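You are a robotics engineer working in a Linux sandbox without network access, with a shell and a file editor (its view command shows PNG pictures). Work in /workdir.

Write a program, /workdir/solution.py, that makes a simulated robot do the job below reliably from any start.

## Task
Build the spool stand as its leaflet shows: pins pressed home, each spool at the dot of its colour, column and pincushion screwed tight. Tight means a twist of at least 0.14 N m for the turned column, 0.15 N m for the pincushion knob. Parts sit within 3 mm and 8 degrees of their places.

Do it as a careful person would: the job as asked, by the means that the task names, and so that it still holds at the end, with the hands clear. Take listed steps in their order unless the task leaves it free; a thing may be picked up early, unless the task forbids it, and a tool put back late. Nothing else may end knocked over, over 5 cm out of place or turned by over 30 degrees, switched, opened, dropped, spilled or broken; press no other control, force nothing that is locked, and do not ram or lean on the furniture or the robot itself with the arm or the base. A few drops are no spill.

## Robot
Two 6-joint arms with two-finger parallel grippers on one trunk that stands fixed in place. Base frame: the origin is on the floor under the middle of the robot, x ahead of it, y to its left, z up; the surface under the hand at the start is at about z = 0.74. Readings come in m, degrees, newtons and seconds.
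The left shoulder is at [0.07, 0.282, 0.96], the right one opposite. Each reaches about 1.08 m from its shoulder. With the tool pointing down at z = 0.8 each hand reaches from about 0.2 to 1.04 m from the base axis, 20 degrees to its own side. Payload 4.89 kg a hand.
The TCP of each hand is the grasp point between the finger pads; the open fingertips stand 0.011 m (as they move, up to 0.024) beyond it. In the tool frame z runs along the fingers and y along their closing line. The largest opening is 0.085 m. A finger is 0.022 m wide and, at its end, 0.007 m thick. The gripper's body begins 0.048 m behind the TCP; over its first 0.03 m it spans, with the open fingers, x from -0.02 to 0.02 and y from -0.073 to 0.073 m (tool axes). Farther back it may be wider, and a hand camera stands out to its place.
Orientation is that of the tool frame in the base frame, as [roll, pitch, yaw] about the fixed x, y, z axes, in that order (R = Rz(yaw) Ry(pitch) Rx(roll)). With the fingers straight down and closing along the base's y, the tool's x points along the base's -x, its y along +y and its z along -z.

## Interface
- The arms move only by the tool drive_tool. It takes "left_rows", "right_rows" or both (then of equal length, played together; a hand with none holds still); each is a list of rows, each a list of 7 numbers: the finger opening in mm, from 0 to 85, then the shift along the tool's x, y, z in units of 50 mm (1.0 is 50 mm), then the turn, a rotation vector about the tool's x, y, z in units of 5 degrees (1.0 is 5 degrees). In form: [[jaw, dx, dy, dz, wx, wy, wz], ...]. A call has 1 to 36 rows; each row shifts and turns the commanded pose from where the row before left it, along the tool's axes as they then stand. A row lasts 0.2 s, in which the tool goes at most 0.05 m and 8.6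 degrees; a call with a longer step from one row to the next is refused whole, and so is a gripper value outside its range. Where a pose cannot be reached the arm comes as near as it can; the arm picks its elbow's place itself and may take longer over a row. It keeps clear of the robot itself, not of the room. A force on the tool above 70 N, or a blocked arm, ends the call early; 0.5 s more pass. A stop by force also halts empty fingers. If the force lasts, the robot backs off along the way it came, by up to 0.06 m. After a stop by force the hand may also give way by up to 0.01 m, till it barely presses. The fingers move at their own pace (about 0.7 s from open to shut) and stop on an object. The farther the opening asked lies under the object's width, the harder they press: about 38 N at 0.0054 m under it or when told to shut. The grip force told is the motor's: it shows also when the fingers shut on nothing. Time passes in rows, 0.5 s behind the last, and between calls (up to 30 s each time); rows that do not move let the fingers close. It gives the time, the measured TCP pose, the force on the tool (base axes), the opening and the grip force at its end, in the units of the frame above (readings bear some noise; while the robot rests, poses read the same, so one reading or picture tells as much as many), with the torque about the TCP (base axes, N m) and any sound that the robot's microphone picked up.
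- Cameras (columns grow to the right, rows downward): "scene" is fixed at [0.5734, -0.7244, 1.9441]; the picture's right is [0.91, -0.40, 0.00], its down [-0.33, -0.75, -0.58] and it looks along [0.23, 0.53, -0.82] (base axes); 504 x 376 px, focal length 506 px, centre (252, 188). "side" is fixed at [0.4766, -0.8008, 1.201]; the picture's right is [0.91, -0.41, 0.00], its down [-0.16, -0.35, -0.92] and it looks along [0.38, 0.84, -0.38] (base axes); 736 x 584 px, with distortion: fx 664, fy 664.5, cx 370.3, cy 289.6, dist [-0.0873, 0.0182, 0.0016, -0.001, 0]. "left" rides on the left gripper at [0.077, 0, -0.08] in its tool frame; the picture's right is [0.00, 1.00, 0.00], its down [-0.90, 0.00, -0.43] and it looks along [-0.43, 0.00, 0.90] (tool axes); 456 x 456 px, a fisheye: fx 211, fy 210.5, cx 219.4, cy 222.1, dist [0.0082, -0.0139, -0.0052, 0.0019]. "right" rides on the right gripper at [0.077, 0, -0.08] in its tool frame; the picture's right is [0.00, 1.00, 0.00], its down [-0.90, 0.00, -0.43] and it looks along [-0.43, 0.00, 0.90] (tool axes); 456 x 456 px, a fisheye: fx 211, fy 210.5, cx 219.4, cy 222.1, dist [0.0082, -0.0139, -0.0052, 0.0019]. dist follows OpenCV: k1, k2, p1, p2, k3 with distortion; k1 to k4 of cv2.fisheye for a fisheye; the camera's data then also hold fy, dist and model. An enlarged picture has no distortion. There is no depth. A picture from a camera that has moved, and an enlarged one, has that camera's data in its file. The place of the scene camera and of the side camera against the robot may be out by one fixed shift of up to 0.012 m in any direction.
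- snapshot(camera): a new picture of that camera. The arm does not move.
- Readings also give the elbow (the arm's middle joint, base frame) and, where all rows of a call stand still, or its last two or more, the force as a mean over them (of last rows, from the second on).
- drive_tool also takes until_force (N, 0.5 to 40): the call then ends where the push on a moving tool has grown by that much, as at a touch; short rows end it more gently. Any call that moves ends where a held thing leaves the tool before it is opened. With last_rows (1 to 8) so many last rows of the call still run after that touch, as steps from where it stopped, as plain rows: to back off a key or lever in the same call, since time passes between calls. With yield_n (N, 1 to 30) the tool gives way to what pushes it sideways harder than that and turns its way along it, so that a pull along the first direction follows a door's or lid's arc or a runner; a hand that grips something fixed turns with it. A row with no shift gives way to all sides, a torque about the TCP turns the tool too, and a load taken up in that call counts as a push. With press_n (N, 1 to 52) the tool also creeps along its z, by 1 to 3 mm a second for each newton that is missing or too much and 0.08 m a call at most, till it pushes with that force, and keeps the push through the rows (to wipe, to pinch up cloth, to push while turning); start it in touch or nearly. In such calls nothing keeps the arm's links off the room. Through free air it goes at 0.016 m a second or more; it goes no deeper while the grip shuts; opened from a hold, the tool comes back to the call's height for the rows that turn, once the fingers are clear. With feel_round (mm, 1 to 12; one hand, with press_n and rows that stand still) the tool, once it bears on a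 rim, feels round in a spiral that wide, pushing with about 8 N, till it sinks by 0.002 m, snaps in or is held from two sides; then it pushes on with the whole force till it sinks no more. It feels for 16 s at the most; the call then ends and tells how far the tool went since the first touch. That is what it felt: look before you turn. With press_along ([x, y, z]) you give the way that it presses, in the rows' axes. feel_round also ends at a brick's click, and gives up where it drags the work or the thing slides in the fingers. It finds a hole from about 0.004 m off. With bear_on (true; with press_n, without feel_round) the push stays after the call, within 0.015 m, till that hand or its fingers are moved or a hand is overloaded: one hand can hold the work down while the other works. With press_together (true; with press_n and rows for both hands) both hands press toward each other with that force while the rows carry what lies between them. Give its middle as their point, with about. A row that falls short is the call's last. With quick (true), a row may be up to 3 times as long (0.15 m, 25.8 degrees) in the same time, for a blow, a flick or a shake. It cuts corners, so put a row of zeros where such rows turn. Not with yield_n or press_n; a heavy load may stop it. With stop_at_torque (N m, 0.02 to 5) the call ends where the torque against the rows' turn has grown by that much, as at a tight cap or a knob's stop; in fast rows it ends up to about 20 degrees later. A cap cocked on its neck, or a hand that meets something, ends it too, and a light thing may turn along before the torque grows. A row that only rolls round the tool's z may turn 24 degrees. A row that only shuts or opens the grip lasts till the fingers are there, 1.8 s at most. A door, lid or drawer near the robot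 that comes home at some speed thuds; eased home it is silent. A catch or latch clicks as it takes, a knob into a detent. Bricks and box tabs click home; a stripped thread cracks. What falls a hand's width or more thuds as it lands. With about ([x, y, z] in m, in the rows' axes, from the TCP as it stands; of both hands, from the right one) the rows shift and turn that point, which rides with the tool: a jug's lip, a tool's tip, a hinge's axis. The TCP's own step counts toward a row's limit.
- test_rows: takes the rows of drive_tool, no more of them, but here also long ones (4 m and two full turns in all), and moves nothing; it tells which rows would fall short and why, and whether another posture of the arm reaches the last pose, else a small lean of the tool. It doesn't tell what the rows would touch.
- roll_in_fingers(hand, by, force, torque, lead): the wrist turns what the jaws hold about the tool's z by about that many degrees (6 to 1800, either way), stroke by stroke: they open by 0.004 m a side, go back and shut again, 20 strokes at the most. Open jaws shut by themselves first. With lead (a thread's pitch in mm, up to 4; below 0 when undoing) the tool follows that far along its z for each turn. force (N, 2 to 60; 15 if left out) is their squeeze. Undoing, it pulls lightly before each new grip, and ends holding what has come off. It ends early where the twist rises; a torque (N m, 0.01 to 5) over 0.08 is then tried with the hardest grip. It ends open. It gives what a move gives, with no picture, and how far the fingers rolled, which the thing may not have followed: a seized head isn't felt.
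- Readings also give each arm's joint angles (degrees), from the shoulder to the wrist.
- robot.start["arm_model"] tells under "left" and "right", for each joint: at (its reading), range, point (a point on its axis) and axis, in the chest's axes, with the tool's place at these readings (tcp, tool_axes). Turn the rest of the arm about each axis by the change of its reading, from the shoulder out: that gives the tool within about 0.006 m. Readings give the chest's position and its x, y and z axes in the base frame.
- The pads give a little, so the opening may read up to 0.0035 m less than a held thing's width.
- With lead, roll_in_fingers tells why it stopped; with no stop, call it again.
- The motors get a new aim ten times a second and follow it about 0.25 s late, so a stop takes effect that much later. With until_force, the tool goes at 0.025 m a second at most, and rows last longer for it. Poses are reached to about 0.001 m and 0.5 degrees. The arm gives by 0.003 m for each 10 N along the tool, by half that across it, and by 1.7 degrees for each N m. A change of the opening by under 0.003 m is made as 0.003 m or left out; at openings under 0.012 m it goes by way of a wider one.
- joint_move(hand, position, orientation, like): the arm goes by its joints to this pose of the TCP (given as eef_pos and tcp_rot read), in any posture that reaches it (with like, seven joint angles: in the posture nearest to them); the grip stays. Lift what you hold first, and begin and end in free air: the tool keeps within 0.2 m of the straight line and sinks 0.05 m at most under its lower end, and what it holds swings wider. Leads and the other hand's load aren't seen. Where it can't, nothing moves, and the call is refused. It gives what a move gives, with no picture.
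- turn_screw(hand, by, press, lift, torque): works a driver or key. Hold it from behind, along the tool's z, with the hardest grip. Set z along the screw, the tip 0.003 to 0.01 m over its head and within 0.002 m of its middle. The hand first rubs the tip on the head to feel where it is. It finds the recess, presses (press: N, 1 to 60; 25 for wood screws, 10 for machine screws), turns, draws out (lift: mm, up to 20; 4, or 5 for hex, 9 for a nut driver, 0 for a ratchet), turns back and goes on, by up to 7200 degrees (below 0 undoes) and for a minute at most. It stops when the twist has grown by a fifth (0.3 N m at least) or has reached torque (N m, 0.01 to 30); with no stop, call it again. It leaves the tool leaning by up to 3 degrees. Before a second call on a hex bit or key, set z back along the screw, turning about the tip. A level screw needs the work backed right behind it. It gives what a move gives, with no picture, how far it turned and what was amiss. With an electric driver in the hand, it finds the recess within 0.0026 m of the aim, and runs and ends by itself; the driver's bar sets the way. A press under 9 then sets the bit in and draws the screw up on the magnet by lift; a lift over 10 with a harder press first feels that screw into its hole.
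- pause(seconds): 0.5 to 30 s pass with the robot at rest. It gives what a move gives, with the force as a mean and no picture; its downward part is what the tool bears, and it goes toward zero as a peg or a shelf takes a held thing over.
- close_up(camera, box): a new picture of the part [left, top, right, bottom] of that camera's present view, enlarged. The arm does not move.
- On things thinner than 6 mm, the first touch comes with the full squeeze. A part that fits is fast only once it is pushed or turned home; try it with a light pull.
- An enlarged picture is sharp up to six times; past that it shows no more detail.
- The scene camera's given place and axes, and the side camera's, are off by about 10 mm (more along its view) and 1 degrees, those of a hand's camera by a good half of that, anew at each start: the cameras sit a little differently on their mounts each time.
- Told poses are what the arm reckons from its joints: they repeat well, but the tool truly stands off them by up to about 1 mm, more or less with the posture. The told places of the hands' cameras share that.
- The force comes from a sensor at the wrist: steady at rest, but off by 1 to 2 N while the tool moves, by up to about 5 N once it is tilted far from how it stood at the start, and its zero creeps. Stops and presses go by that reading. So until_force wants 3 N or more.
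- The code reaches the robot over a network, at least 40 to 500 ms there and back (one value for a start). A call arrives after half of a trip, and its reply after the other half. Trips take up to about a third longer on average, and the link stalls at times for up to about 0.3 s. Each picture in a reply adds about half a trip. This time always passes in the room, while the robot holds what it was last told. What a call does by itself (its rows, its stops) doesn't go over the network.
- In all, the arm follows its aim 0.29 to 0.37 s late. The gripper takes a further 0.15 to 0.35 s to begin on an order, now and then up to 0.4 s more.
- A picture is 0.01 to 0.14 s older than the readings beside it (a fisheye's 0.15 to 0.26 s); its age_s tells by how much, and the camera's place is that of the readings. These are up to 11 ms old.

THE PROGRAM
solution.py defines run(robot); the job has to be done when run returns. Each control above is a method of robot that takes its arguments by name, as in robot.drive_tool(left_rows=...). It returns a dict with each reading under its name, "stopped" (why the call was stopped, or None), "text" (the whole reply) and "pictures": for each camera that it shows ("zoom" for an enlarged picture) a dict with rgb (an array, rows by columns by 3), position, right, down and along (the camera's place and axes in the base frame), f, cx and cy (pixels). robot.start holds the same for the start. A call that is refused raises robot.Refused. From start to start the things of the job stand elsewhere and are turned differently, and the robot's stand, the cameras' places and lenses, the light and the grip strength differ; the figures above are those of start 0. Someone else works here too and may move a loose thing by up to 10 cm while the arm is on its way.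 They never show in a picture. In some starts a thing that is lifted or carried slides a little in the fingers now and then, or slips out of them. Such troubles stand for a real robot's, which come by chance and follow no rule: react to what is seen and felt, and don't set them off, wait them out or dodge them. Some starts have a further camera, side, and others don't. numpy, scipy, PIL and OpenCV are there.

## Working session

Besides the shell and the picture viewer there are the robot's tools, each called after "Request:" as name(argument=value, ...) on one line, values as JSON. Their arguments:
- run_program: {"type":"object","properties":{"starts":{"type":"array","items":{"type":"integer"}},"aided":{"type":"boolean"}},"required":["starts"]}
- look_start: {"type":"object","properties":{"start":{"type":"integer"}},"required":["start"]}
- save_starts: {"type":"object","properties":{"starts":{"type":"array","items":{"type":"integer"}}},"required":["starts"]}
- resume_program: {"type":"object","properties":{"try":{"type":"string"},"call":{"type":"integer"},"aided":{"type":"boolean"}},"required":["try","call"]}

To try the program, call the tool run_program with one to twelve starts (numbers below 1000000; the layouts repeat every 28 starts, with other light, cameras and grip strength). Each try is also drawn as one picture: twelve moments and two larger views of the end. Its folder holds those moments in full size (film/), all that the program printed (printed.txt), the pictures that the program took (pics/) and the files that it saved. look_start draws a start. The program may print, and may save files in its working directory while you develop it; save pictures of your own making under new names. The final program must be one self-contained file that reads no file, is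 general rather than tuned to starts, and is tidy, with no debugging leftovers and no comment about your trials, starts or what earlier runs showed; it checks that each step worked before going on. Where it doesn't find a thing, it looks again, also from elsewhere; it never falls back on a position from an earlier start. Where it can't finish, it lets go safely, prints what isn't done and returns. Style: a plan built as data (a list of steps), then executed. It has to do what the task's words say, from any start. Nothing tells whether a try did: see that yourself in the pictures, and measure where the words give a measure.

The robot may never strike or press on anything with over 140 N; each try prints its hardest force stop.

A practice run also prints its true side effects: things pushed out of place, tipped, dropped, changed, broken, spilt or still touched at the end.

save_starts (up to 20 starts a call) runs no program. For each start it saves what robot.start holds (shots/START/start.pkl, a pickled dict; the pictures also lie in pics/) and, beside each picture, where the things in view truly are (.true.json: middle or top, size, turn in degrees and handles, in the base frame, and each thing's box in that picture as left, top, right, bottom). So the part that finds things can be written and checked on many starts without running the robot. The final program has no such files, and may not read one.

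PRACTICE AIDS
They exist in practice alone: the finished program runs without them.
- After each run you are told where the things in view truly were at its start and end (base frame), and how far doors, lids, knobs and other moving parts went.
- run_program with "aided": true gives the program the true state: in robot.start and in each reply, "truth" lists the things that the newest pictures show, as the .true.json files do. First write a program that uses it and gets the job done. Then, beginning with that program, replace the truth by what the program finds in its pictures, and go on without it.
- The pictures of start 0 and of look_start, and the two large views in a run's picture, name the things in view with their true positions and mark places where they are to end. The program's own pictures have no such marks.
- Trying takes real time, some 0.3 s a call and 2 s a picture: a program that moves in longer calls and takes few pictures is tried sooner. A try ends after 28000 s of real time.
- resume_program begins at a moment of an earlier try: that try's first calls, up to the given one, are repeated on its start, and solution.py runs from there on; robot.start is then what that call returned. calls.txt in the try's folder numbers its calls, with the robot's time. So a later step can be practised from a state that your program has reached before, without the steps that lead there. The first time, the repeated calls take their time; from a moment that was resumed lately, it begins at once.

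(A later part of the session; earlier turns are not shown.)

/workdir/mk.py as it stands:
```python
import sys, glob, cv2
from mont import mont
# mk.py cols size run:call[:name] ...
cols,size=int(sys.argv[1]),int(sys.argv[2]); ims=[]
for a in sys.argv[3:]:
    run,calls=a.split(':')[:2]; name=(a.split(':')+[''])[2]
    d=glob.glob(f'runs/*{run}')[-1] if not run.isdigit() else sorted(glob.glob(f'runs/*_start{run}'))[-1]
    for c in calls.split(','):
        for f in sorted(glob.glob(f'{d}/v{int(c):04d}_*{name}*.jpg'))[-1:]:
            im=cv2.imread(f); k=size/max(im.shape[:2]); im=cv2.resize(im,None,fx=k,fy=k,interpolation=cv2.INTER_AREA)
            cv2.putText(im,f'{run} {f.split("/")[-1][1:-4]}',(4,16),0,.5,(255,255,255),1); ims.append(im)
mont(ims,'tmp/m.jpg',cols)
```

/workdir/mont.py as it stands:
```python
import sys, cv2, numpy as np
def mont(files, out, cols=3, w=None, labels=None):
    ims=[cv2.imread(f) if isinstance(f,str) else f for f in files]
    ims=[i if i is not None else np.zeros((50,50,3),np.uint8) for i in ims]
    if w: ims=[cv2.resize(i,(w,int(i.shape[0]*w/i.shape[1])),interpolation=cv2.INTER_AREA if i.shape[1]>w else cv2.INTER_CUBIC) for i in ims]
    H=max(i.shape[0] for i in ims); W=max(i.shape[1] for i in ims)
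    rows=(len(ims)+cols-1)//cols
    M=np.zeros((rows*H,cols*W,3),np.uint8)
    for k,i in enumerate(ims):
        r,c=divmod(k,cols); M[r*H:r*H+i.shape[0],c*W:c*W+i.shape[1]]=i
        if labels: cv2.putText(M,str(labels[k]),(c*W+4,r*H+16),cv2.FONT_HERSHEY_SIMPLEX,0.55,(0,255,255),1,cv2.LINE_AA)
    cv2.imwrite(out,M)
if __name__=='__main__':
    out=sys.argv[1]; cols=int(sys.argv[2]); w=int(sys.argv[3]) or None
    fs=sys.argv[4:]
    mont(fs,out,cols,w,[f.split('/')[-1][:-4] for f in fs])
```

```bash
cd /workdir && cat src/devlog.py; cat build.sh
```

```text
# ---------------------------------------------------------------- development logging (not in the final program)
import time as _time, traceback as _tb, pickle as _pickle
np.set_printoptions(precision=1, suppress=True, linewidth=250)
_log = open("log.txt", "w", buffering=1)
_state = dict(call=0, t=0.0, truth=[], pic=0, builder=None)
def L(*a): print(f"[{_state['call']} {_state['t']:.0f}s]", *a, file=_log)
class _Robot:
    def __init__(s, r): s.r, s.start, s.Refused = r, r.start, r.Refused
    def __getattr__(s, name):
        def call(**k):
            _state['call'] += 1
            r = getattr(s.r, name)(**k)
            _state['t'] = r.get('t', _state['t'])
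            if r.get('truth'): _state['truth'] = r['truth']
            if name == 'drive_tool':
                h = 'left' if 'left_rows' in k else 'right'; rows = k[h + '_rows']
                o = {a: (round(b, 2) if isinstance(b, float) else b) for a, b in k.items() if not a.endswith('rows') and a != 'press_along'}
                extra = {a: b for a, b in r.items() if a not in s.start and a not in ('truth',) and 'allow' not in a and 'mean force' not in a}
                if o or r['stopped'] or extra or len(rows) <= 6:
                    L(f"    {h[0]} n{len(rows)}", o or '', np.array(r[h + '_eef_pos']) * 1000, 'roll', r[h + '_joint angles'][6], 'F', np.array(r.get(h + '_mean force', r[h + '_ft_force'])), 'Tz', r[h + '_ft_torque'][2], 'gap', round(r[h + '_finger_gap'] * 1000, 1), 'gf', r[h + '_grip_force'], (r['stopped'] or '')[:130], extra or '')
            return r
        return call
def _overlay(view, thing, pose, name, others=()):
    k = 2 if view.size.max() < 700 else 1
    im = cv2.resize(view.rgb.astype(np.uint8)[:, :, ::-1], None, fx=k, fy=k, interpolation=cv2.INTER_CUBIC)
    p, _ = view.outline(bodies_of(thing.shape.solids, pose), [*view.fingers, *bulk_of(others)])
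    for q in view.project(p):
        x, y = np.round((q + .5) * k - .5).astype(int)
        if 0 <= y < im.shape[0] and 0 <= x < im.shape[1]: im[y:y + k, x:x + k] = (255, 255, 0)
    cv2.imwrite(f"v{_state['call']:04d}_{name}_{thing.name.replace(' ', '')}.jpg", im, [cv2.IMWRITE_JPEG_QUALITY, 88])
def _truth(thing, pose=None):
    pose = thing.pose if pose is None else pose
    key = dict(knob='pincushion', pin='spool pin', bobbin='full bobbin').get(thing.name.split()[0], thing.name.split()[0] + (' quilt' if 'spool' in thing.name else ''))
    c = [((np.array(t['centre']) - carry(pose, [0, 0, thing.shape.height / 2])) * 1000, t) for t in _state['truth'] if key in t['name']]
    if not c: return ''
    d, t = min(c, key=lambda e: np.linalg.norm(e[0]))
    return f"truth-est {d}" + (f" yaw {t['yaw']} est {heading(pose[:, 0]) / DEG:.1f}" if thing.shape.keyed else '') + (f" tilt {t['tilt']}" if t['tilt'] else '')
def _wrap(owner, name, before=None, after=None):
    f = getattr(owner, name); static = isinstance(vars(owner)[name], staticmethod)
    def g(*a, **k):
        memo = before(*a, **k) if before else None
        r = f(*a, **k)
        if after: after(r, memo, *a, **k)
        return r
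    setattr(owner, name, staticmethod(g) if static else g)
_refine = refine
def refine(*a, **k):
    r = _refine(*a, **k); _state['share'] = r[1]
    return r
def _moved(thing, old):
    ref = thing.host.pose if isinstance(thing.host, Hand) else np.eye(4)
    d = ref[:3, :3].T @ (thing.middle - carry(old, thing.shape.middle)) * 1000
    w = ref[:3, :3].T @ old[:3, :3] @ rotation_between(old, thing.pose) / DEG
    return f"moved {d} turned {w} at {thing.middle * 1000}"
def _after_fit(r, old, bench, view, thing, *a, **k):
    held = isinstance(thing.host, Hand)
    L(f"  fit {thing.name}{' in hand' * held} share {_state['share']:.2f}", _moved(thing, _state['held'] if held else old), _truth(thing))
    _overlay(view, thing, thing.pose, 'fit', bench.others(thing))
_wrap(Bench, 'fit', lambda b, v, t, *a, **k: t.pose, _after_fit)
_wrap(Builder, 'sight_load', lambda b, h: _state.update(held=h.load.pose))
_settle = settle
def settle(view, covered, thing, pose, reach, others):
    score, new = _settle(view, covered, thing, pose, reach, others)
    if view.size.max() < 700:
        L(f"  settle {thing.name} score {score:.2f} moved {(new - pose)[:3, 3] * 1000} at {carry(new, thing.shape.middle) * 1000}", _truth(thing, new))
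        _overlay(view, thing, new, 'set')
    return score, new
_wrap(Bench, 'recognise', None, lambda r, m, b, views, t, anew: L(f"  recognise {t.name} {r[0]:.2f}", '' if r[1] is None else f"{carry(r[1], t.shape.middle) * 1000} tipped {tipped(r[1])} {_truth(t, r[1])}"))
_wrap(Hand, 'panorama', None, lambda v, m, h: cv2.imwrite(f"v{_state['call']:04d}_pano.jpg", v.rgb.astype(np.uint8)[::-1, ::-1, ::-1]))
_wrap(Bench, 'calibrate', None, lambda r, m, b, h: L('calibrated', h.name, h.lens_error[:3, 3] * 1000, rotation_between(np.eye(4), h.lens_error) / DEG * 10, round(h.height_error * 1000, 2), b.things['base'].pose[:3, 3] * 1000))
_HAND = ('height_error', 'lens_error', 'table_colour', 'force_zero', 'torque_zero', 'aim', 'pose', 'opening', 'gap', 'roll', 'mount', 'parked', 'force', 'torque', 'heard', 'arrivals')
def _dump(b, fresh, prefix='s', ahead=0):
    st = dict(step=_state.get('step', 0), fresh=fresh, things={n: (t.host and t.host.name, t.seat, t.fast, t.upset) for n, t in b.bench.things.items()},
              hands={h.name: dict({k: getattr(h, k) for k in _HAND}, load=h.load and h.load.name, grasp=h.grasp and dict(vars(h.grasp)),
                                  fisheye=dict(f=h.fisheye['f'], cx=h.fisheye['cx'], cy=h.fisheye['cy'], rgb=range(456))) for h in b.bench.hands})
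    _pickle.dump(dict(st, looker=_state.get('looker')), open(f"{prefix}{_state['call'] + ahead:04d}.pkl", 'wb'))
_wrap(Hand, 'look', lambda h, *a: (_state.update(looker=h.name), _dump(_state['builder'], True, 'p', 1)))
_wrap(Hand, 'panorama', lambda h: (_state.update(looker=h.name), _dump(_state['builder'], True, 'p', 6)))
def _restore(robot, st):
    b = Builder.__new__(Builder); bench = b.bench = Bench.__new__(Bench); bench.hands = []
    bench.things = {name: Thing(name, shape) for name, shape in THINGS.items()}
    bench.detours = itertools.cycle(25 * MM * circle(7)[[4, 1, 5, 2, 6, 3, 0]])
    for name, side in (('left', 1), ('right', -1)):
        h = Hand.__new__(Hand); vars(h).update(st['hands'][name], robot=robot, name=name, side=side)
        h.load, h.grasp = h.load and bench.things[h.load], h.grasp and Grasp(**h.grasp); bench.hands.append(h)
    hosts = dict(bench.things, left=bench.hands[0], right=bench.hands[1])
    for n, (host, seat, fast, *upset) in st['things'].items():
        t = bench.things[n]; t.host, t.seat, t.fast, t.upset = host and hosts[host], seat, fast, any(upset)
    b.calibrated = set(bench.hands); bench.sides = [-0.44, 0.44] + [t.pose[1, 3] for t in bench.others()]
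    return b
_wrap(Builder, 'attempt', lambda b, step, fresh: _state.update(builder=b, step=[s is step for s in PLAN].index(True)))
_wrap(Builder, 'perform', lambda b, s: (L('STEP', s.part), _dump(b, True)))
_wrap(Builder, 'prepare', lambda b: (L('PREPARE'), _dump(b, False)))
_wrap(Builder, 'take', lambda b, m: L(' take', m.thing.name, m.hand.name, 'slant', m.grasp.slant, 'for', m.step.joint, b.bench.seat_of(m.step)[:3, 3] * 1000))
_wrap(Builder, 'release', lambda b, h, pose, host: L(' release', h.load.name, 'at', pose[:3, 3] * 1000))
_wrap(Builder, 'caught', None, lambda r, m, h: L('   caught', r, h.force))
def _left(r, m, b, mv):
    if _state.get('left') != _state['call']: L('      left', round(r * 1000, 1))
    _state['left'] = _state['call']
_wrap(Builder, 'left_to_go', None, _left)
_init = Trouble.__init__
def _trouble(s, *a): L('TROUBLE', *a); _init(s, *a)
Trouble.__init__ = _trouble
_DROPS = {}
def _traced(name):
    f = getattr(Builder, name)
    def g(*a):
        try: return f(*a)
        except Trouble: raise
        except Exception: L('EXCEPTION', _tb.format_exc()); raise
    setattr(Builder, name, g)
_traced('perform'); _traced('prepare')
_drive = Hand.drive
def _drive_dropping(hand, poses, *a, **k):
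    poses = list(poses)
    if hand.load and hand.load.name in _DROPS and len(poses) > 6 and not a and not k:
        n = int(len(poses) * _DROPS.pop(hand.load.name)); L('INJECTED DROP', hand.load.name)
        _drive(hand, poses[:n], rest=0); hand.opening = hand.gap + 15 * MM; _drive(hand, poses[n:n + 1], rest=3); hand.opening = 0.0
        return _drive(hand, [], rest=1)
    return _drive(hand, poses, *a, **k)
Hand.drive = _drive_dropping
_run, _RESUME, _INJECT = run, None, 0
def run(robot):
    t = _time.time()
    if _INJECT:
        rng = np.random.default_rng(int(abs(robot.start['left_eef_pos'][1]) * 1e4))
        pool = [s.part for s in PLAN[1:]]
        for name in rng.choice(pool, _INJECT, replace=False): _DROPS[str(name)] = rng.uniform(0.15, 0.9)
        L('will drop', _DROPS)
    try:
        if _RESUME:
            st = _pickle.loads(__import__('base64').b64decode(_RESUME[1])); _state['call'] = _RESUME[0]
            b = _restore(_Robot(robot), st)
            for k, step in list(enumerate(PLAN))[st['step']:_RESUME[2]]:
                if not b.attempt(step, fresh=st['fresh'] or k > st['step']): print('Not done', step.part); break
            b.withdraw()
        else: _run(_Robot(robot))
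    except Exception: L(_tb.format_exc()); print(_tb.format_exc()[-700:])
    L('END real', round(_time.time() - t), 'cpu', round(_time.process_time()))
#!/bin/bash
# build.sh [final] | build.sh resume RUN CALL [last step] | build.sh drop N
cd /workdir
cat src/p1_geometry.py src/p2_vision.py src/p3_hand.py src/p4_bench.py src/p5_job.py > solution.py
[ "$1" = final ] || cat src/devlog.py >> solution.py
[ "$1" = resume ] && echo "_RESUME = ($3, '$(base64 -w0 runs/$2/s$(printf %04d $3).pkl)', ${4:-99})" >> solution.py
[ "$1" = drop ] && echo "_INJECT = $2" >> solution.py
python -m py_compile solution.py && wc -l solution.py
```

```bash
cd /workdir && W=200 ./lg 017_start508 244 375 | grep -v "recognise.* 1.00 .*truth-est \[[ -]*[0-9]\.[0-9]* *[ -]*[0-9]\.[0-9]* *[ -]*[0-9]\.[0-9]*\]" | head -70; W=200 ./lg 017_start508 300 375 | grep "pin 5"
```

```text
[244 627s] fit pin 4 share 0.86 moved [-0. 0. -0.2] turned [ 0.2 -0.1 0. ] at [673. 16.6 784.9] truth-est [-0. -0.6 0.1]
[244 627s] STEP pin 5
[244 627s] take pin 5 left slant -15 for press [628.7 -28.7 750.2]
[246 634s] fit rack share 0.95 moved [-0.8 -0.6 -0.2] turned [0. 0. 0.1] at [773.5 227.3 752.5] 
[247 636s] l n3 [755.4 150.1 880.9] roll -1.7 F [-0. -0.6 -0.1] Tz 0.02 gap 23.9 
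[248 641s] l n17 {until_force: 5} [755.7 150.3 811.2] roll -1.7 F [-0.2 -0.5 0.1] Tz 0.01 gap 23.9 
[249 642s] l n1 [755.7 150.3 811.2] roll -1.7 F [-0.4 -0.6 0.3] Tz 0.02 gap 6.1 
[250 644s] l n5 [755.4 150.3 841.2] roll -1.7 F [ 0. -0.4 -0.4] Tz -0.01 gap 6.1 
[250 644s] INJECTED DROP pin 5
[252 649s] l n4 [644.7 -10.3 961.2] roll 4.0 F [ 0.1 -0.5 -0.1] Tz 0.01 gap 20.9 {heard: thud}
[253 651s] l n1 [644.7 -10.3 961.2] roll 3.4 F [ 0.2 -0.3 -0.1] Tz -0.02 gap 0.0 
[253 651s] TROUBLE the pin 5 slipped out of the fingers
[253 651s] PREPARE
[254 652s] l n1 [644.7 -10.3 961.2] roll 3.4 F [ 0.3 -0.2 -0.1] Tz -0.02 gap 20.1 
[257 661s] l n1 [ 489.5 284.5 1179.6] roll 0.2 F [ 0.1 -0.3 0.1] Tz 0.03 gap 84.7 
[271 670s] recognise leaflet 1.00 [ 933.9 -481.2 780.6] tipped 0 
[271 670s] fit base share 0.83 moved [0.9 0. 0.1] turned [0. 0. 0.] at [682.9 -36.5 752.3] truth-est [-0.9 -0.5 -0.8] yaw -26.0 est -116.4
[271 670s] recognise rack 1.00 [774.4 227.6 752.6] tipped 0 
[271 670s] recognise deck 1.00 [1014.7 337.1 753. ] tipped 0 truth-est [-0.7 -1.1 0. ] yaw -127.0 est 143.3
[274 686s] settle pin 5 score 0.00 moved [0. 0. 0.] at [791.8 305.7 780.6] truth-est [-118.8 -289.7 4.4]
[274 686s] settle pin 5 score 0.00 moved [0. 0. 0.] at [783.1 266.6 780.6] truth-est [-110.1 -250.6 4.4]
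[274 686s] settle pin 5 score 0.00 moved [0. 0. 0.] at [774.4 227.6 780.6] truth-est [-101.4 -211.6 4.4]
[274 686s] settle pin 5 score 0.00 moved [0. 0. 0.] at [765.8 188.5 780.6] truth-est [ -92.8 -172.5 4.4]
[274 686s] settle pin 5 score 0.00 moved [0. 0. 0.] at [757.1 149.5 780.6] truth-est [ -84.1 -133.5 4.4]
[274 686s] settle pin 5 score 0.22 moved [ 4. -0.4 0.2] at [1027.6 356.6 750.8] truth-est [-297.6 -368.6 34.2]
[274 686s] recognise pin 5 0.00 
[274 686s] recognise red spool 1.00 [ 781.3 -410.4 764. ] tipped 0 truth-est [-0.3 0.4 1. ]
[289 703s] recognise pin 5 0.00 
[308 745s] settle pin 5 score 0.00 moved [0. 0. 0.] at [791.8 305.7 780.6] truth-est [-118.8 -289.7 4.4]
[308 745s] settle pin 5 score 0.00 moved [0. 0. 0.] at [783.1 266.6 780.6] truth-est [-110.1 -250.6 4.4]
[308 745s] settle pin 5 score 0.00 moved [0. 0. 0.] at [774.4 227.6 780.6] truth-est [-101.4 -211.6 4.4]
[308 745s] settle pin 5 score 0.00 moved [0. 0. 0.] at [765.8 188.5 780.6] truth-est [ -92.8 -172.5 4.4]
[308 745s] settle pin 5 score 0.00 moved [0. 0. 0.] at [757.1 149.5 780.6] truth-est [ -84.1 -133.5 4.4]
[308 745s] settle pin 5 score 0.26 moved [1.2 1.7 0.2] at [980. 347.8 750.8] truth-est [-250. -359.8 34.2]
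[308 745s] recognise pin 5 0.00 
[308 745s] STEP pin 5
[308 745s] take pin 5 left slant -15 for press [629.6 -28.6 750.3]
[310 754s] fit base share 0.84 moved [-0.7 -0.1 -0.2] turned [0. 0. 0.1] at [682.2 -36.7 752.1] truth-est [-0.2 -0.3 -0.6] yaw -26.0 est -116.3
[311 756s] l n3 [629.3 -27.7 885.6] roll 4.5 F [-0.2 -0.3 0.4] Tz 0.02 gap 23.9 
[312 761s] l n17 {until_force: 5} [627.8 -27. 815.2] roll 4.5 F [-0.3 -0.3 0.1] Tz 0.02 gap 23.9 
[313 762s] l n1 [627.8 -27. 815.2] roll 4.5 F [-0.3 -0.3 0.1] Tz 0.02 gap 0.0 
[314 764s] l n1 [627.8 -27. 815.3] roll 4.5 F [-0.3 -0.3 0. ] Tz 0.02 gap 23.9 
[314 764s] TROUBLE the fingers missed the pin 5
[314 764s] PREPARE
[316 771s] l n1 [ 489.5 236.6 1179.5] roll 7.5 F [-0.1 -0.4 -0.3] Tz 0.0 gap 85.1 
[330 781s] recognise leaflet 1.00 [ 935.1 -481.6 780.4] tipped 0 
[330 781s] fit base share 0.83 moved [ 0.8 -0.4 0.2] turned [ 0. 0. -0.] at [683. -37.1 752.3] truth-est [-1. 0.1 -0.8] yaw -26.0 est -116.3
[330 781s] recognise rack 1.00 [774.3 227.2 752.7] tipped 0 
[330 781s] recognise deck 1.00 [1014.6 336.9 753. ] tipped 0 truth-est [-0.6 -0.9 -0. ] yaw -127.0 est 143.4
[333 796s] settle pin 5 score 0.00 moved [0. 0. 0.] at [791.6 305.3 780.7] truth-est [-118.6 -289.3 4.3]
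[333 796s] settle pin 5 score 0.00 moved [0. 0. 0.] at [782.9 266.3 780.7] truth-est [-109.9 -250.3 4.3]
[333 796s] settle pin 5 score 0.00 moved [0. 0. 0.] at [774.3 227.2 780.7] truth-est [-101.3 -211.2 4.3]
[333 796s] settle pin 5 score 0.00 moved [0. 0. 0.] at [765.6 188.2 780.7] truth-est [ -92.6 -172.2 4.3]
[333 796s] settle pin 5 score 0.00 moved [0. 0. 0.] at [756.9 149.1 780.7] truth-est [ -83.9 -133.1 4.3]
[333 796s] settle pin 5 score 0.28 moved [-1.2 -0.3 0. ] at [978. 343.4 750.7] truth-est [-248. -355.4 34.3]
[333 796s] recognise pin 5 0.00 
[333 796s] recognise green spool 1.00 [ 761.5 -506.3 764. ] tipped 0 truth-est [-0.5 0.3 1. ]
[333 796s] recognise blue spool 1.00 [ 748.8 -211.3 764. ] tipped 0 truth-est [-0.8 0.3 1. ]
[348 814s] recognise pin 5 0.00 
[364 842s] recognise pin 5 0.00 
[364 842s] STEP pin 5
[364 842s] take pin 5 right slant -15 for press [629.7 -29.2 750.3]
[366 853s] fit base share 0.86 moved [-2. -0.3 -0.4] turned [ 0. 0. -0.3] at [681. -37.4 751.9] truth-est [ 1. 0.4 -0.4] yaw -27.0 est -116.7
[367 856s] r n3 [627. -30.3 875.9] roll 2.1 F [-0.8 0.8 -0.5] Tz -0.03 gap 24.3 
[368 857s] r n3 [627. -30.3 875.9] roll 2.1 F [-1. 0.8 -0.3] Tz -0.03 gap 24.3 
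[369 861s] r n15 {until_force: 5} [627.3 -30.3 815.2] roll 2.1 F [-1.2 0.4 0.4] Tz -0.01 gap 24.3 
[370 863s] r n1 [627.3 -30.4 815.2] roll 2.1 F [-1.4 0.3 0.4] Tz -0.02 gap 0.0 
[371 864s] r n1 [627.3 -30.4 815.2] roll 2.1 F [-1.4 0.3 0.4] Tz -0.01 gap 23.9 
[371 864s] TROUBLE the fingers missed the pin 5
[371 864s] PREPARE
[308 745s] settle pin 5 score 0.00 moved [0. 0. 0.] at [791.8 305.7 780.6] truth-est [-118.8 -289.7 4.4]
[308 745s] settle pin 5 score 0.00 moved [0. 0. 0.] at [783.1 266.6 780.6] truth-est [-110.1 -250.6 4.4]
[308 745s] settle pin 5 score 0.00 moved [0. 0. 0.] at [774.4 227.6 780.6] truth-est [-101.4 -211.6 4.4]
[308 745s] settle pin 5 score 0.00 moved [0. 0. 0.] at [765.8 188.5 780.6] truth-est [ -92.8 -172.5 4.4]
[308 745s] settle pin 5 score 0.00 moved [0. 0. 0.] at [757.1 149.5 780.6] truth-est [ -84.1 -133.5 4.4]
[308 745s] settle pin 5 score 0.26 moved [1.2 1.7 0.2] at [980. 347.8 750.8] truth-est [-250. -359.8 34.2]
[308 745s] recognise pin 5 0.00 
[308 745s] STEP pin 5
[308 745s] take pin 5 left slant -15 for press [629.6 -28.6 750.3]
[314 764s] TROUBLE the fingers missed the pin 5
[333 796s] settle pin 5 score 0.00 moved [0. 0. 0.] at [791.6 305.3 780.7] truth-est [-118.6 -289.3 4.3]
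[333 796s] settle pin 5 score 0.00 moved [0. 0. 0.] at [782.9 266.3 780.7] truth-est [-109.9 -250.3 4.3]
[333 796s] settle pin 5 score 0.00 moved [0. 0. 0.] at [774.3 227.2 780.7] truth-est [-101.3 -211.2 4.3]
[333 796s] settle pin 5 score 0.00 moved [0. 0. 0.] at [765.6 188.2 780.7] truth-est [ -92.6 -172.2 4.3]
[333 796s] settle pin 5 score 0.00 moved [0. 0. 0.] at [756.9 149.1 780.7] truth-est [ -83.9 -133.1 4.3]
[333 796s] settle pin 5 score 0.28 moved [-1.2 -0.3 0. ] at [978. 343.4 750.7] truth-est [-248. -355.4 34.3]
[333 796s] recognise pin 5 0.00 
[348 814s] recognise pin 5 0.00 
[364 842s] recognise pin 5 0.00 
[364 842s] STEP pin 5
[364 842s] take pin 5 right slant -15 for press [629.7 -29.2 750.3]
[371 864s] TROUBLE the fingers missed the pin 5
```

```bash
cd /workdir && python mk.py 3 450 017_start508:311,367,425:pin5 017_start508:310,366,312:pin5; ls runs/017_start508 | grep -E "^v03"
```

```text
v0305_pano.jpg
v0308_set_pin5.jpg
v0310_fit_base.jpg
v0322_pano.jpg
v0330_fit_base.jpg
v0330_pano.jpg
v0333_set_pin5.jpg
v0340_pano.jpg
v0348_pano.jpg
v0356_pano.jpg
v0364_pano.jpg
v0366_fit_base.jpg
v0379_pano.jpg
v0388_fit_base.jpg
v0388_pano.jpg
v0391_set_pin5.jpg
v0398_pano.jpgTraceback (most recent call last):
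  File "/workdir/mk.py", line 12, in <module>
    mont(ims,'tmp/m.jpg',cols)
    ~~~~^^^^^^^^^^^^^^^^^^^^^^
  File "/workdir/mont.py", line 6, in mont
    H=max(i.shape[0] for i in ims); W=max(i.shape[1] for i in ims)
ValueError: max() iterable argument is empty
```

```bash
cd /workdir && python mk.py 2 800 017_start508:310:base 017_start508:366:base 017_start508:322:pano 017_start508:356:pano
```

```text
(no output)
```

View /workdir/tmp/m.jpg

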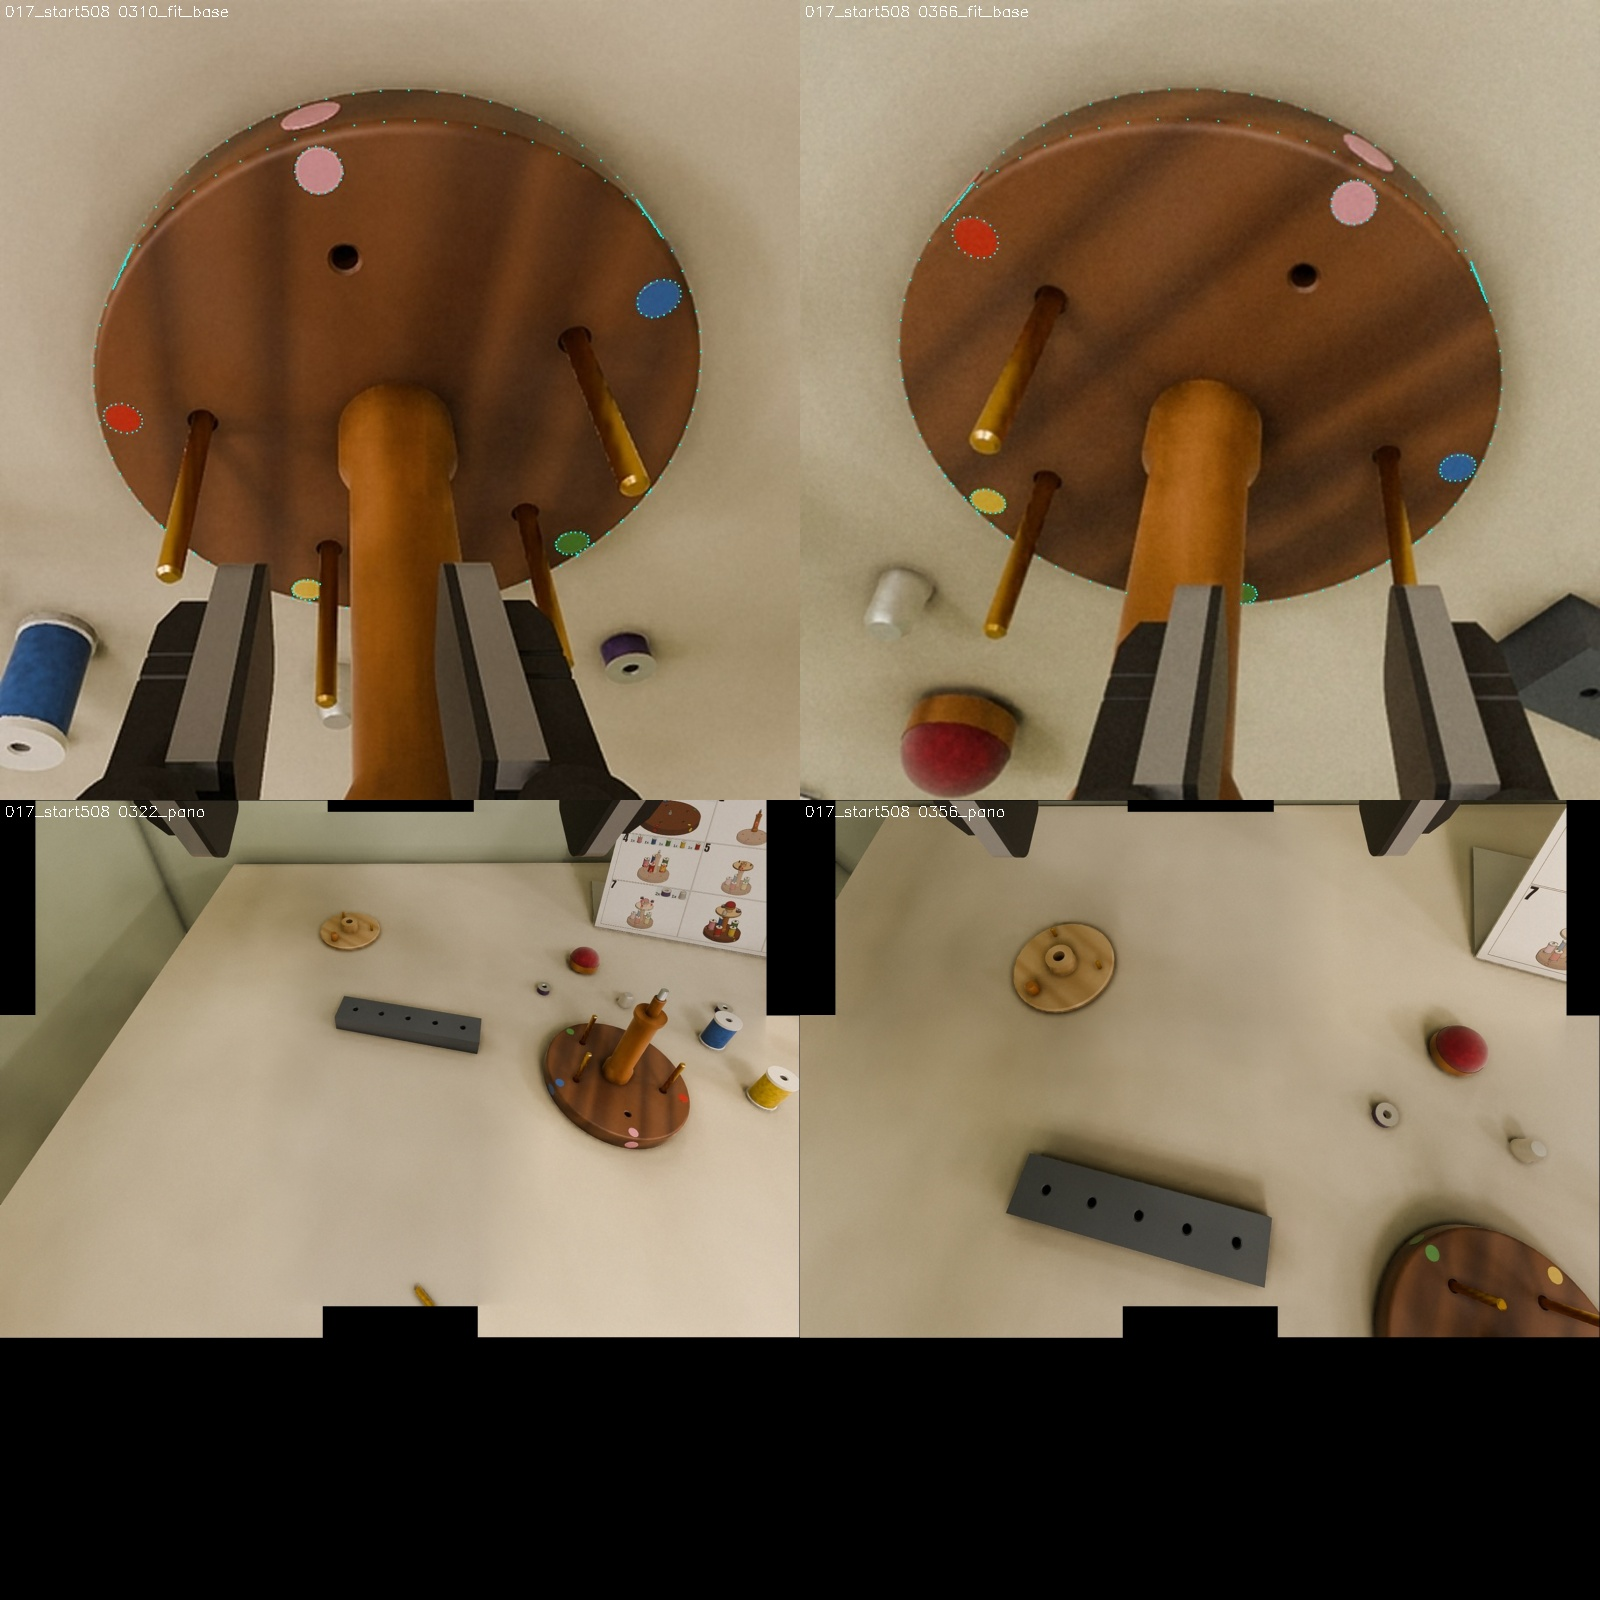

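```bash
cd /workdir && ls runs/017_start508/film; tail -5 runs/017_start508/printed.txt | cut -c1-300; W=200 ./lg 017_start526 0 9999 | grep -n -E "INJECTED|TROUBLE|yellow" | cut -c1-200 | head -60
```

```text
00_0s.png
01_64s.png
02_88s.png
03_133s.png
04_227s.png
05_289s.png
06_424s.png
07_529s.png
08_731s.png
09_1011s.png
10_1125s.png
11_1297s.png
pin 5: the fingers missed the pin 5
pin 5: the fingers missed the pin 5
pin 5: the fingers missed the pin 5
pin 5: the fingers missed the pin 5
Not done: pin 5, red spool, yellow spool, green spool, blue spool, pink spool, deck, knob, bobbin 1, bobbin 2, thimble
1:[0 0s] will drop {pin 4: 0.16853164045467475, yellow spool: 0.7084954728385879}
27:[58 134s] recognise yellow spool 0.75 [ 755.1 -117.2 764.6] tipped 0 truth-est [-1.1 0.2 0.4]
205:[219 521s] INJECTED DROP pin 4
209:[222 525s] TROUBLE the pin 4 slipped out of the fingers
232:[246 558s] recognise yellow spool 1.00 [ 755.1 -116.2 764.3] tipped 0 truth-est [-1.1 -0.8 0.7]
325:[336 725s] STEP yellow spool
326:[336 725s] take yellow spool right slant 0 for rest [791.3 -15.5 763.6]
327:[338 729s] settle yellow spool score 0.74 moved [-1.9 -0.7 0.2] at [ 753.2 -116.9 764.6] truth-est [ 0.8 -0.1 0.4]
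333:[343 739s] INJECTED DROP yellow spool
336:[346 745s] TROUBLE the yellow spool slipped out of the fingers
346:[368 776s] settle yellow spool score 0.24 moved [0.4 1.7 0.1] at [ 782.3 -155.7 764.9] truth-est [ -6.3 -15.3 3.1] tilt 52
347:[368 776s] settle yellow spool score 0.24 moved [ 0.4 0.5 -0. ] at [ 768.9 -174.7 755.7] truth-est [ 7.1 3.7 12.3] tilt 52
348:[368 776s] settle yellow spool score 0.30 moved [-0.1 0.9 -0.1] at [ 780.7 -165.5 755.6] truth-est [-4.7 -5.5 12.4] tilt 52
349:[368 776s] settle yellow spool score 0.25 moved [1.8 1.1 0.2] at [ 782.5 -155.5 765. ] truth-est [ -6.5 -15.5 3. ] tilt 52
351:[370 779s] settle yellow spool score 0.20 moved [ 3.2 -1.2 -0.3] at [ 781.4 -169.4 755.4] truth-est [-5.4 -1.6 12.6] tilt 52
352:[370 779s] settle yellow spool score 0.27 moved [-1.6 1.3 -0. ] at [ 778.2 -152.7 764.8] truth-est [ -2.2 -18.3 3.2] tilt 52
353:[370 779s] settle yellow spool score 0.23 moved [-3.1 1.7 -0.1] at [ 778.3 -167.9 755.6] truth-est [-2.3 -3.1 12.4] tilt 52
354:[370 779s] settle yellow spool score 0.26 moved [-2.3 4.5 0. ] at [ 778.4 -152.5 764.8] truth-est [ -2.4 -18.5 3.2] tilt 52
355:[370 779s] recognise yellow spool 0.00 
371:[390 822s] settle yellow spool score 0.28 moved [ 2.6 0.4 -0.1] at [ 781.4 -155.8 764.7] truth-est [ -5.4 -15.2 3.3] tilt 52
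372:[390 822s] settle yellow spool score 0.27 moved [ 3.8 -2.8 -0.2] at [ 782.4 -173.6 755.5] truth-est [-6.4 2.6 12.5] tilt 52
373:[390 822s] settle yellow spool score 0.31 moved [-3.6 -0.5 -0.2] at [ 778.3 -157. 764.6] truth-est [ -2.3 -14. 3.4] tilt 52
374:[390 822s] settle yellow spool score 0.26 moved [ 1. 1.3 -0.3] at [ 781.8 -169.3 755.4] truth-est [-5.8 -1.7 12.6] tilt 52
375:[390 822s] recognise yellow spool 0.00 
376:[408 848s] settle yellow spool score 0.31 moved [ 2.2 -4.3 0.1] at [ 781.4 -176.3 755.8] truth-est [-5.4 5.3 12.2] tilt 52
377:[408 848s] settle yellow spool score 0.26 moved [1. 0.2 0.1] at [ 781.5 -165. 764.9] truth-est [-5.5 -6. 3.1] tilt 52
378:[408 848s] recognise yellow spool 0.00 
379:[408 848s] STEP yellow spool
380:[408 848s] take yellow spool right slant -15 for rest [792. -15. 763.7]
386:[414 864s] TROUBLE the fingers missed the yellow spool
394:[433 891s] settle yellow spool score 0.31 moved [ 2.6 0.1 -0.1] at [ 781.5 -156.1 764.7] truth-est [ -5.5 -14.9 3.3] tilt 52
395:[433 891s] settle yellow spool score 0.28 moved [ 2.4 -2.1 0.3] at [ 780.8 -169.8 756. ] truth-est [-4.8 -1.2 12. ] tilt 52
396:[433 891s] settle yellow spool score 0.32 moved [-2.7 -0.3 -0.1] at [ 780.3 -157. 764.7] truth-est [ -4.3 -14. 3.3] tilt 52
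397:[433 891s] settle yellow spool score 0.36 moved [-4.4 4.2 0.1] at [ 780. -166.2 755.8] truth-est [-4. -4.8 12.2] tilt 52
398:[433 891s] recognise yellow spool 0.00 
416:[457 946s] settle yellow spool score 0.32 moved [ 0.6 -1.2 0.3] at [ 781.3 -157. 765.1] truth-est [ -5.3 -14. 2.9] tilt 52
417:[457 946s] settle yellow spool score 0.32 moved [ 4. -5.1 -0. ] at [ 782.4 -173.9 755.7] truth-est [-6.4 2.9 12.3] tilt 52
418:[457 946s] settle yellow spool score 0.31 moved [ 2.6 -3.3 -0.2] at [ 781.5 -174.6 755.6] truth-est [-5.5 3.6 12.4] tilt 52
419:[457 946s] settle yellow spool score 0.34 moved [-2.8 -1.2 -0.1] at [ 778.3 -158.8 764.7] truth-est [ -2.3 -12.2 3.3] tilt 52
420:[457 946s] recognise yellow spool 0.00 
430:[481 996s] settle yellow spool score 0.35 moved [-1.8 5.8 -0. ] at [ 780.2 -167. 755.7] truth-est [-4.2 -4. 12.3] tilt 52
431:[481 996s] settle yellow spool score 0.26 moved [ 1.9 -0.7 0. ] at [ 782.5 -166. 764.8] truth-est [-6.5 -5. 3.2] tilt 52
432:[481 996s] recognise yellow spool 0.00 
441:[487 1018s] STEP yellow spool
442:[487 1018s] take yellow spool right slant -15 for rest [791.8 -15.6 764. ]
449:[494 1038s] TROUBLE the fingers missed the yellow spool
457:[513 1065s] settle yellow spool score 0.33 moved [-0.5 -1.3 0.1] at [ 778.4 -157.6 764.9] truth-est [ -2.4 -13.4 3.1] tilt 52
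458:[513 1065s] settle yellow spool score 0.34 moved [ 3.1 -3.7 -0.1] at [ 780.1 -166.3 755.6] truth-est [-4.1 -4.7 12.4] tilt 52
459:[513 1065s] settle yellow spool score 0.32 moved [-1. 1.5 0.1] at [ 779.5 -157.1 764.9] truth-est [ -3.5 -13.9 3.1] tilt 52
460:[513 1065s] settle yellow spool score 0.26 moved [ 1.5 -3.1 0.1] at [ 782.5 -173.7 755.8] truth-est [-6.5 2.7 12.2] tilt 52
461:[513 1065s] recognise yellow spool 0.00 
474:[537 1118s] settle yellow spool score 0.28 moved [ 2.5 0.5 -0. ] at [ 781.3 -155.6 764.8] truth-est [ -5.3 -15.4 3.2] tilt 52
475:[537 1118s] settle yellow spool score 0.28 moved [ 5. -9.3 -0.3] at [ 783.2 -172.1 755.4] truth-est [-7.2 1.1 12.6] tilt 52
476:[537 1118s] settle yellow spool score 0.29 moved [-0.9 1. -0.1] at [ 781.1 -155.8 764.7] truth-est [ -5.1 -15.2 3.3] tilt 52
477:[537 1118s] settle yellow spool score 0.26 moved [ 0.5 1. -0.1] at [ 781.6 -169.4 755.6] truth-est [-5.6 -1.6 12.4] tilt 52
478:[537 1118s] recognise yellow spool 0.00 
491:[561 1164s] settle yellow spool score 0.31 moved [-1.6 12.2 0.1] at [ 777.6 -159.7 755.8] truth-est [ -1.6 -11.3 12.2] tilt 52
492:[561 1164s] settle yellow spool score 0.28 moved [ 1.9 1. -0.1] at [ 782.6 -164.1 764.7] truth-est [-6.6 -6.9 3.3] tilt 52
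493:[563 1168s] settle yellow spool score 0.31 moved [ 2.1 -0.1 0.1] at [ 780.9 -156.6 764.9] truth-est [ -4.9 -14.4 3.1] tilt 52
494:[563 1168s] settle yellow spool score 0.27 moved [ 2.4 -2.2 -0.2] at [ 780.8 -170.4 755.5] truth-est [-4.8 -0.6 12.5] tilt 52
```

```bash
cd /workdir && W=200 ./lg 017_start527 0 9999 | grep -n -E "INJECTED|TROUBLE|red spool" | cut -c1-200 | head -40
```

```text
1:[0 0s] will drop {yellow spool: 0.6051662423658091, red spool: 0.5807309253368107}
26:[58 140s] recognise red spool 0.78 [ 937.5 -232.1 764.7] tipped 0 truth-est [-2.5 -1.9 0.3]
42:[64 186s] INJECTED DROP yellow spool
46:[67 191s] TROUBLE the yellow spool slipped out of the fingers
55:[86 213s] recognise red spool 1.00 [ 936.2 -232.2 764.5] tipped 0 truth-est [-1.2 -1.8 0.5]
276:[286 670s] STEP red spool
277:[286 670s] take red spool right slant -15 for rest [680. -10. 764.]
278:[289 682s] settle red spool score 0.71 moved [ 0.4 -2.1 -0. ] at [ 936.6 -234.2 764.5] truth-est [-1.6 0.2 0.5]
284:[294 692s] INJECTED DROP red spool
287:[297 699s] TROUBLE the red spool slipped out of the fingers
297:[319 734s] settle red spool score 0.77 moved [ 2.7 -0.7 1. ] at [1131.6 -105.3 756.7] truth-est [-0.6 0.3 -0.7] tilt 90
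298:[319 734s] settle red spool score 0.78 moved [1.3 3. 1. ] at [1131.6 -105.3 756.7] truth-est [-0.6 0.3 -0.7] tilt 90
299:[319 734s] settle red spool score 0.33 moved [-2.1 3. -0. ] at [1143.1 -96.7 764.8] truth-est [-12.1 -8.3 -8.8] tilt 90
300:[319 734s] settle red spool score 0.32 moved [-1.6 10. -0. ] at [1143.3 -97.7 764.8] truth-est [-12.3 -7.3 -8.8] tilt 90
301:[319 734s] recognise red spool 1.00 [1131.6 -105.3 756.7] tipped 90 truth-est [-0.6 0.3 -0.7] tilt 90
310:[319 734s] STEP red spool
311:[319 734s] TROUBLE the red spool cannot be taken and set down
318:[335 752s] recognise red spool 1.00 [1136.9 -107.6 756.6] tipped 90 truth-est [-5.9 2.6 -0.6] tilt 90
327:[335 752s] STEP red spool
328:[335 752s] TROUBLE the red spool cannot be taken and set down
335:[351 770s] recognise red spool 1.00 [1137.5 -106.8 756.6] tipped 90 truth-est [-6.5 1.8 -0.6] tilt 90
344:[351 770s] STEP red spool
345:[351 770s] TROUBLE the red spool cannot be taken and set down
352:[367 788s] recognise red spool 1.00 [1138.3 -106.6 756.5] tipped 90 truth-est [-7.3 1.6 -0.5] tilt 90
361:[367 788s] STEP red spool
362:[367 788s] TROUBLE the red spool cannot be taken and set down
369:[383 806s] recognise red spool 1.00 [1136.8 -106.9 756.4] tipped 90 truth-est [-5.8 1.9 -0.4] tilt 90
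378:[383 806s] STEP red spool
379:[383 806s] TROUBLE the red spool cannot be taken and set down
386:[399 824s] recognise red spool 1.00 [1131.3 -103. 756.4] tipped 90 truth-est [-0.3 -2. -0.4] tilt 90
395:[399 824s] STEP red spool
396:[399 824s] TROUBLE the red spool cannot be taken and set down
```

```bash
cd /workdir && python mk.py 2 600 017_start526:368,370:yellow 017_start527:319:red 017_start527:316:pano; ls runs/017_start527 | grep "^v03[01]"; python - <<'EOF'
import cv2
a=cv2.imread('tmp/m.jpg'); b=cv2.imread('runs/017_start508/film/11_1297s.png'); print(a.shape,b.shape)
EOF
```

```text
v0308_pano.jpg
v0317_fit_base.jpg
v0317_pano.jpg
v0319_set_redspool.jpg
(1200, 1200, 3) (400, 640, 3)
```

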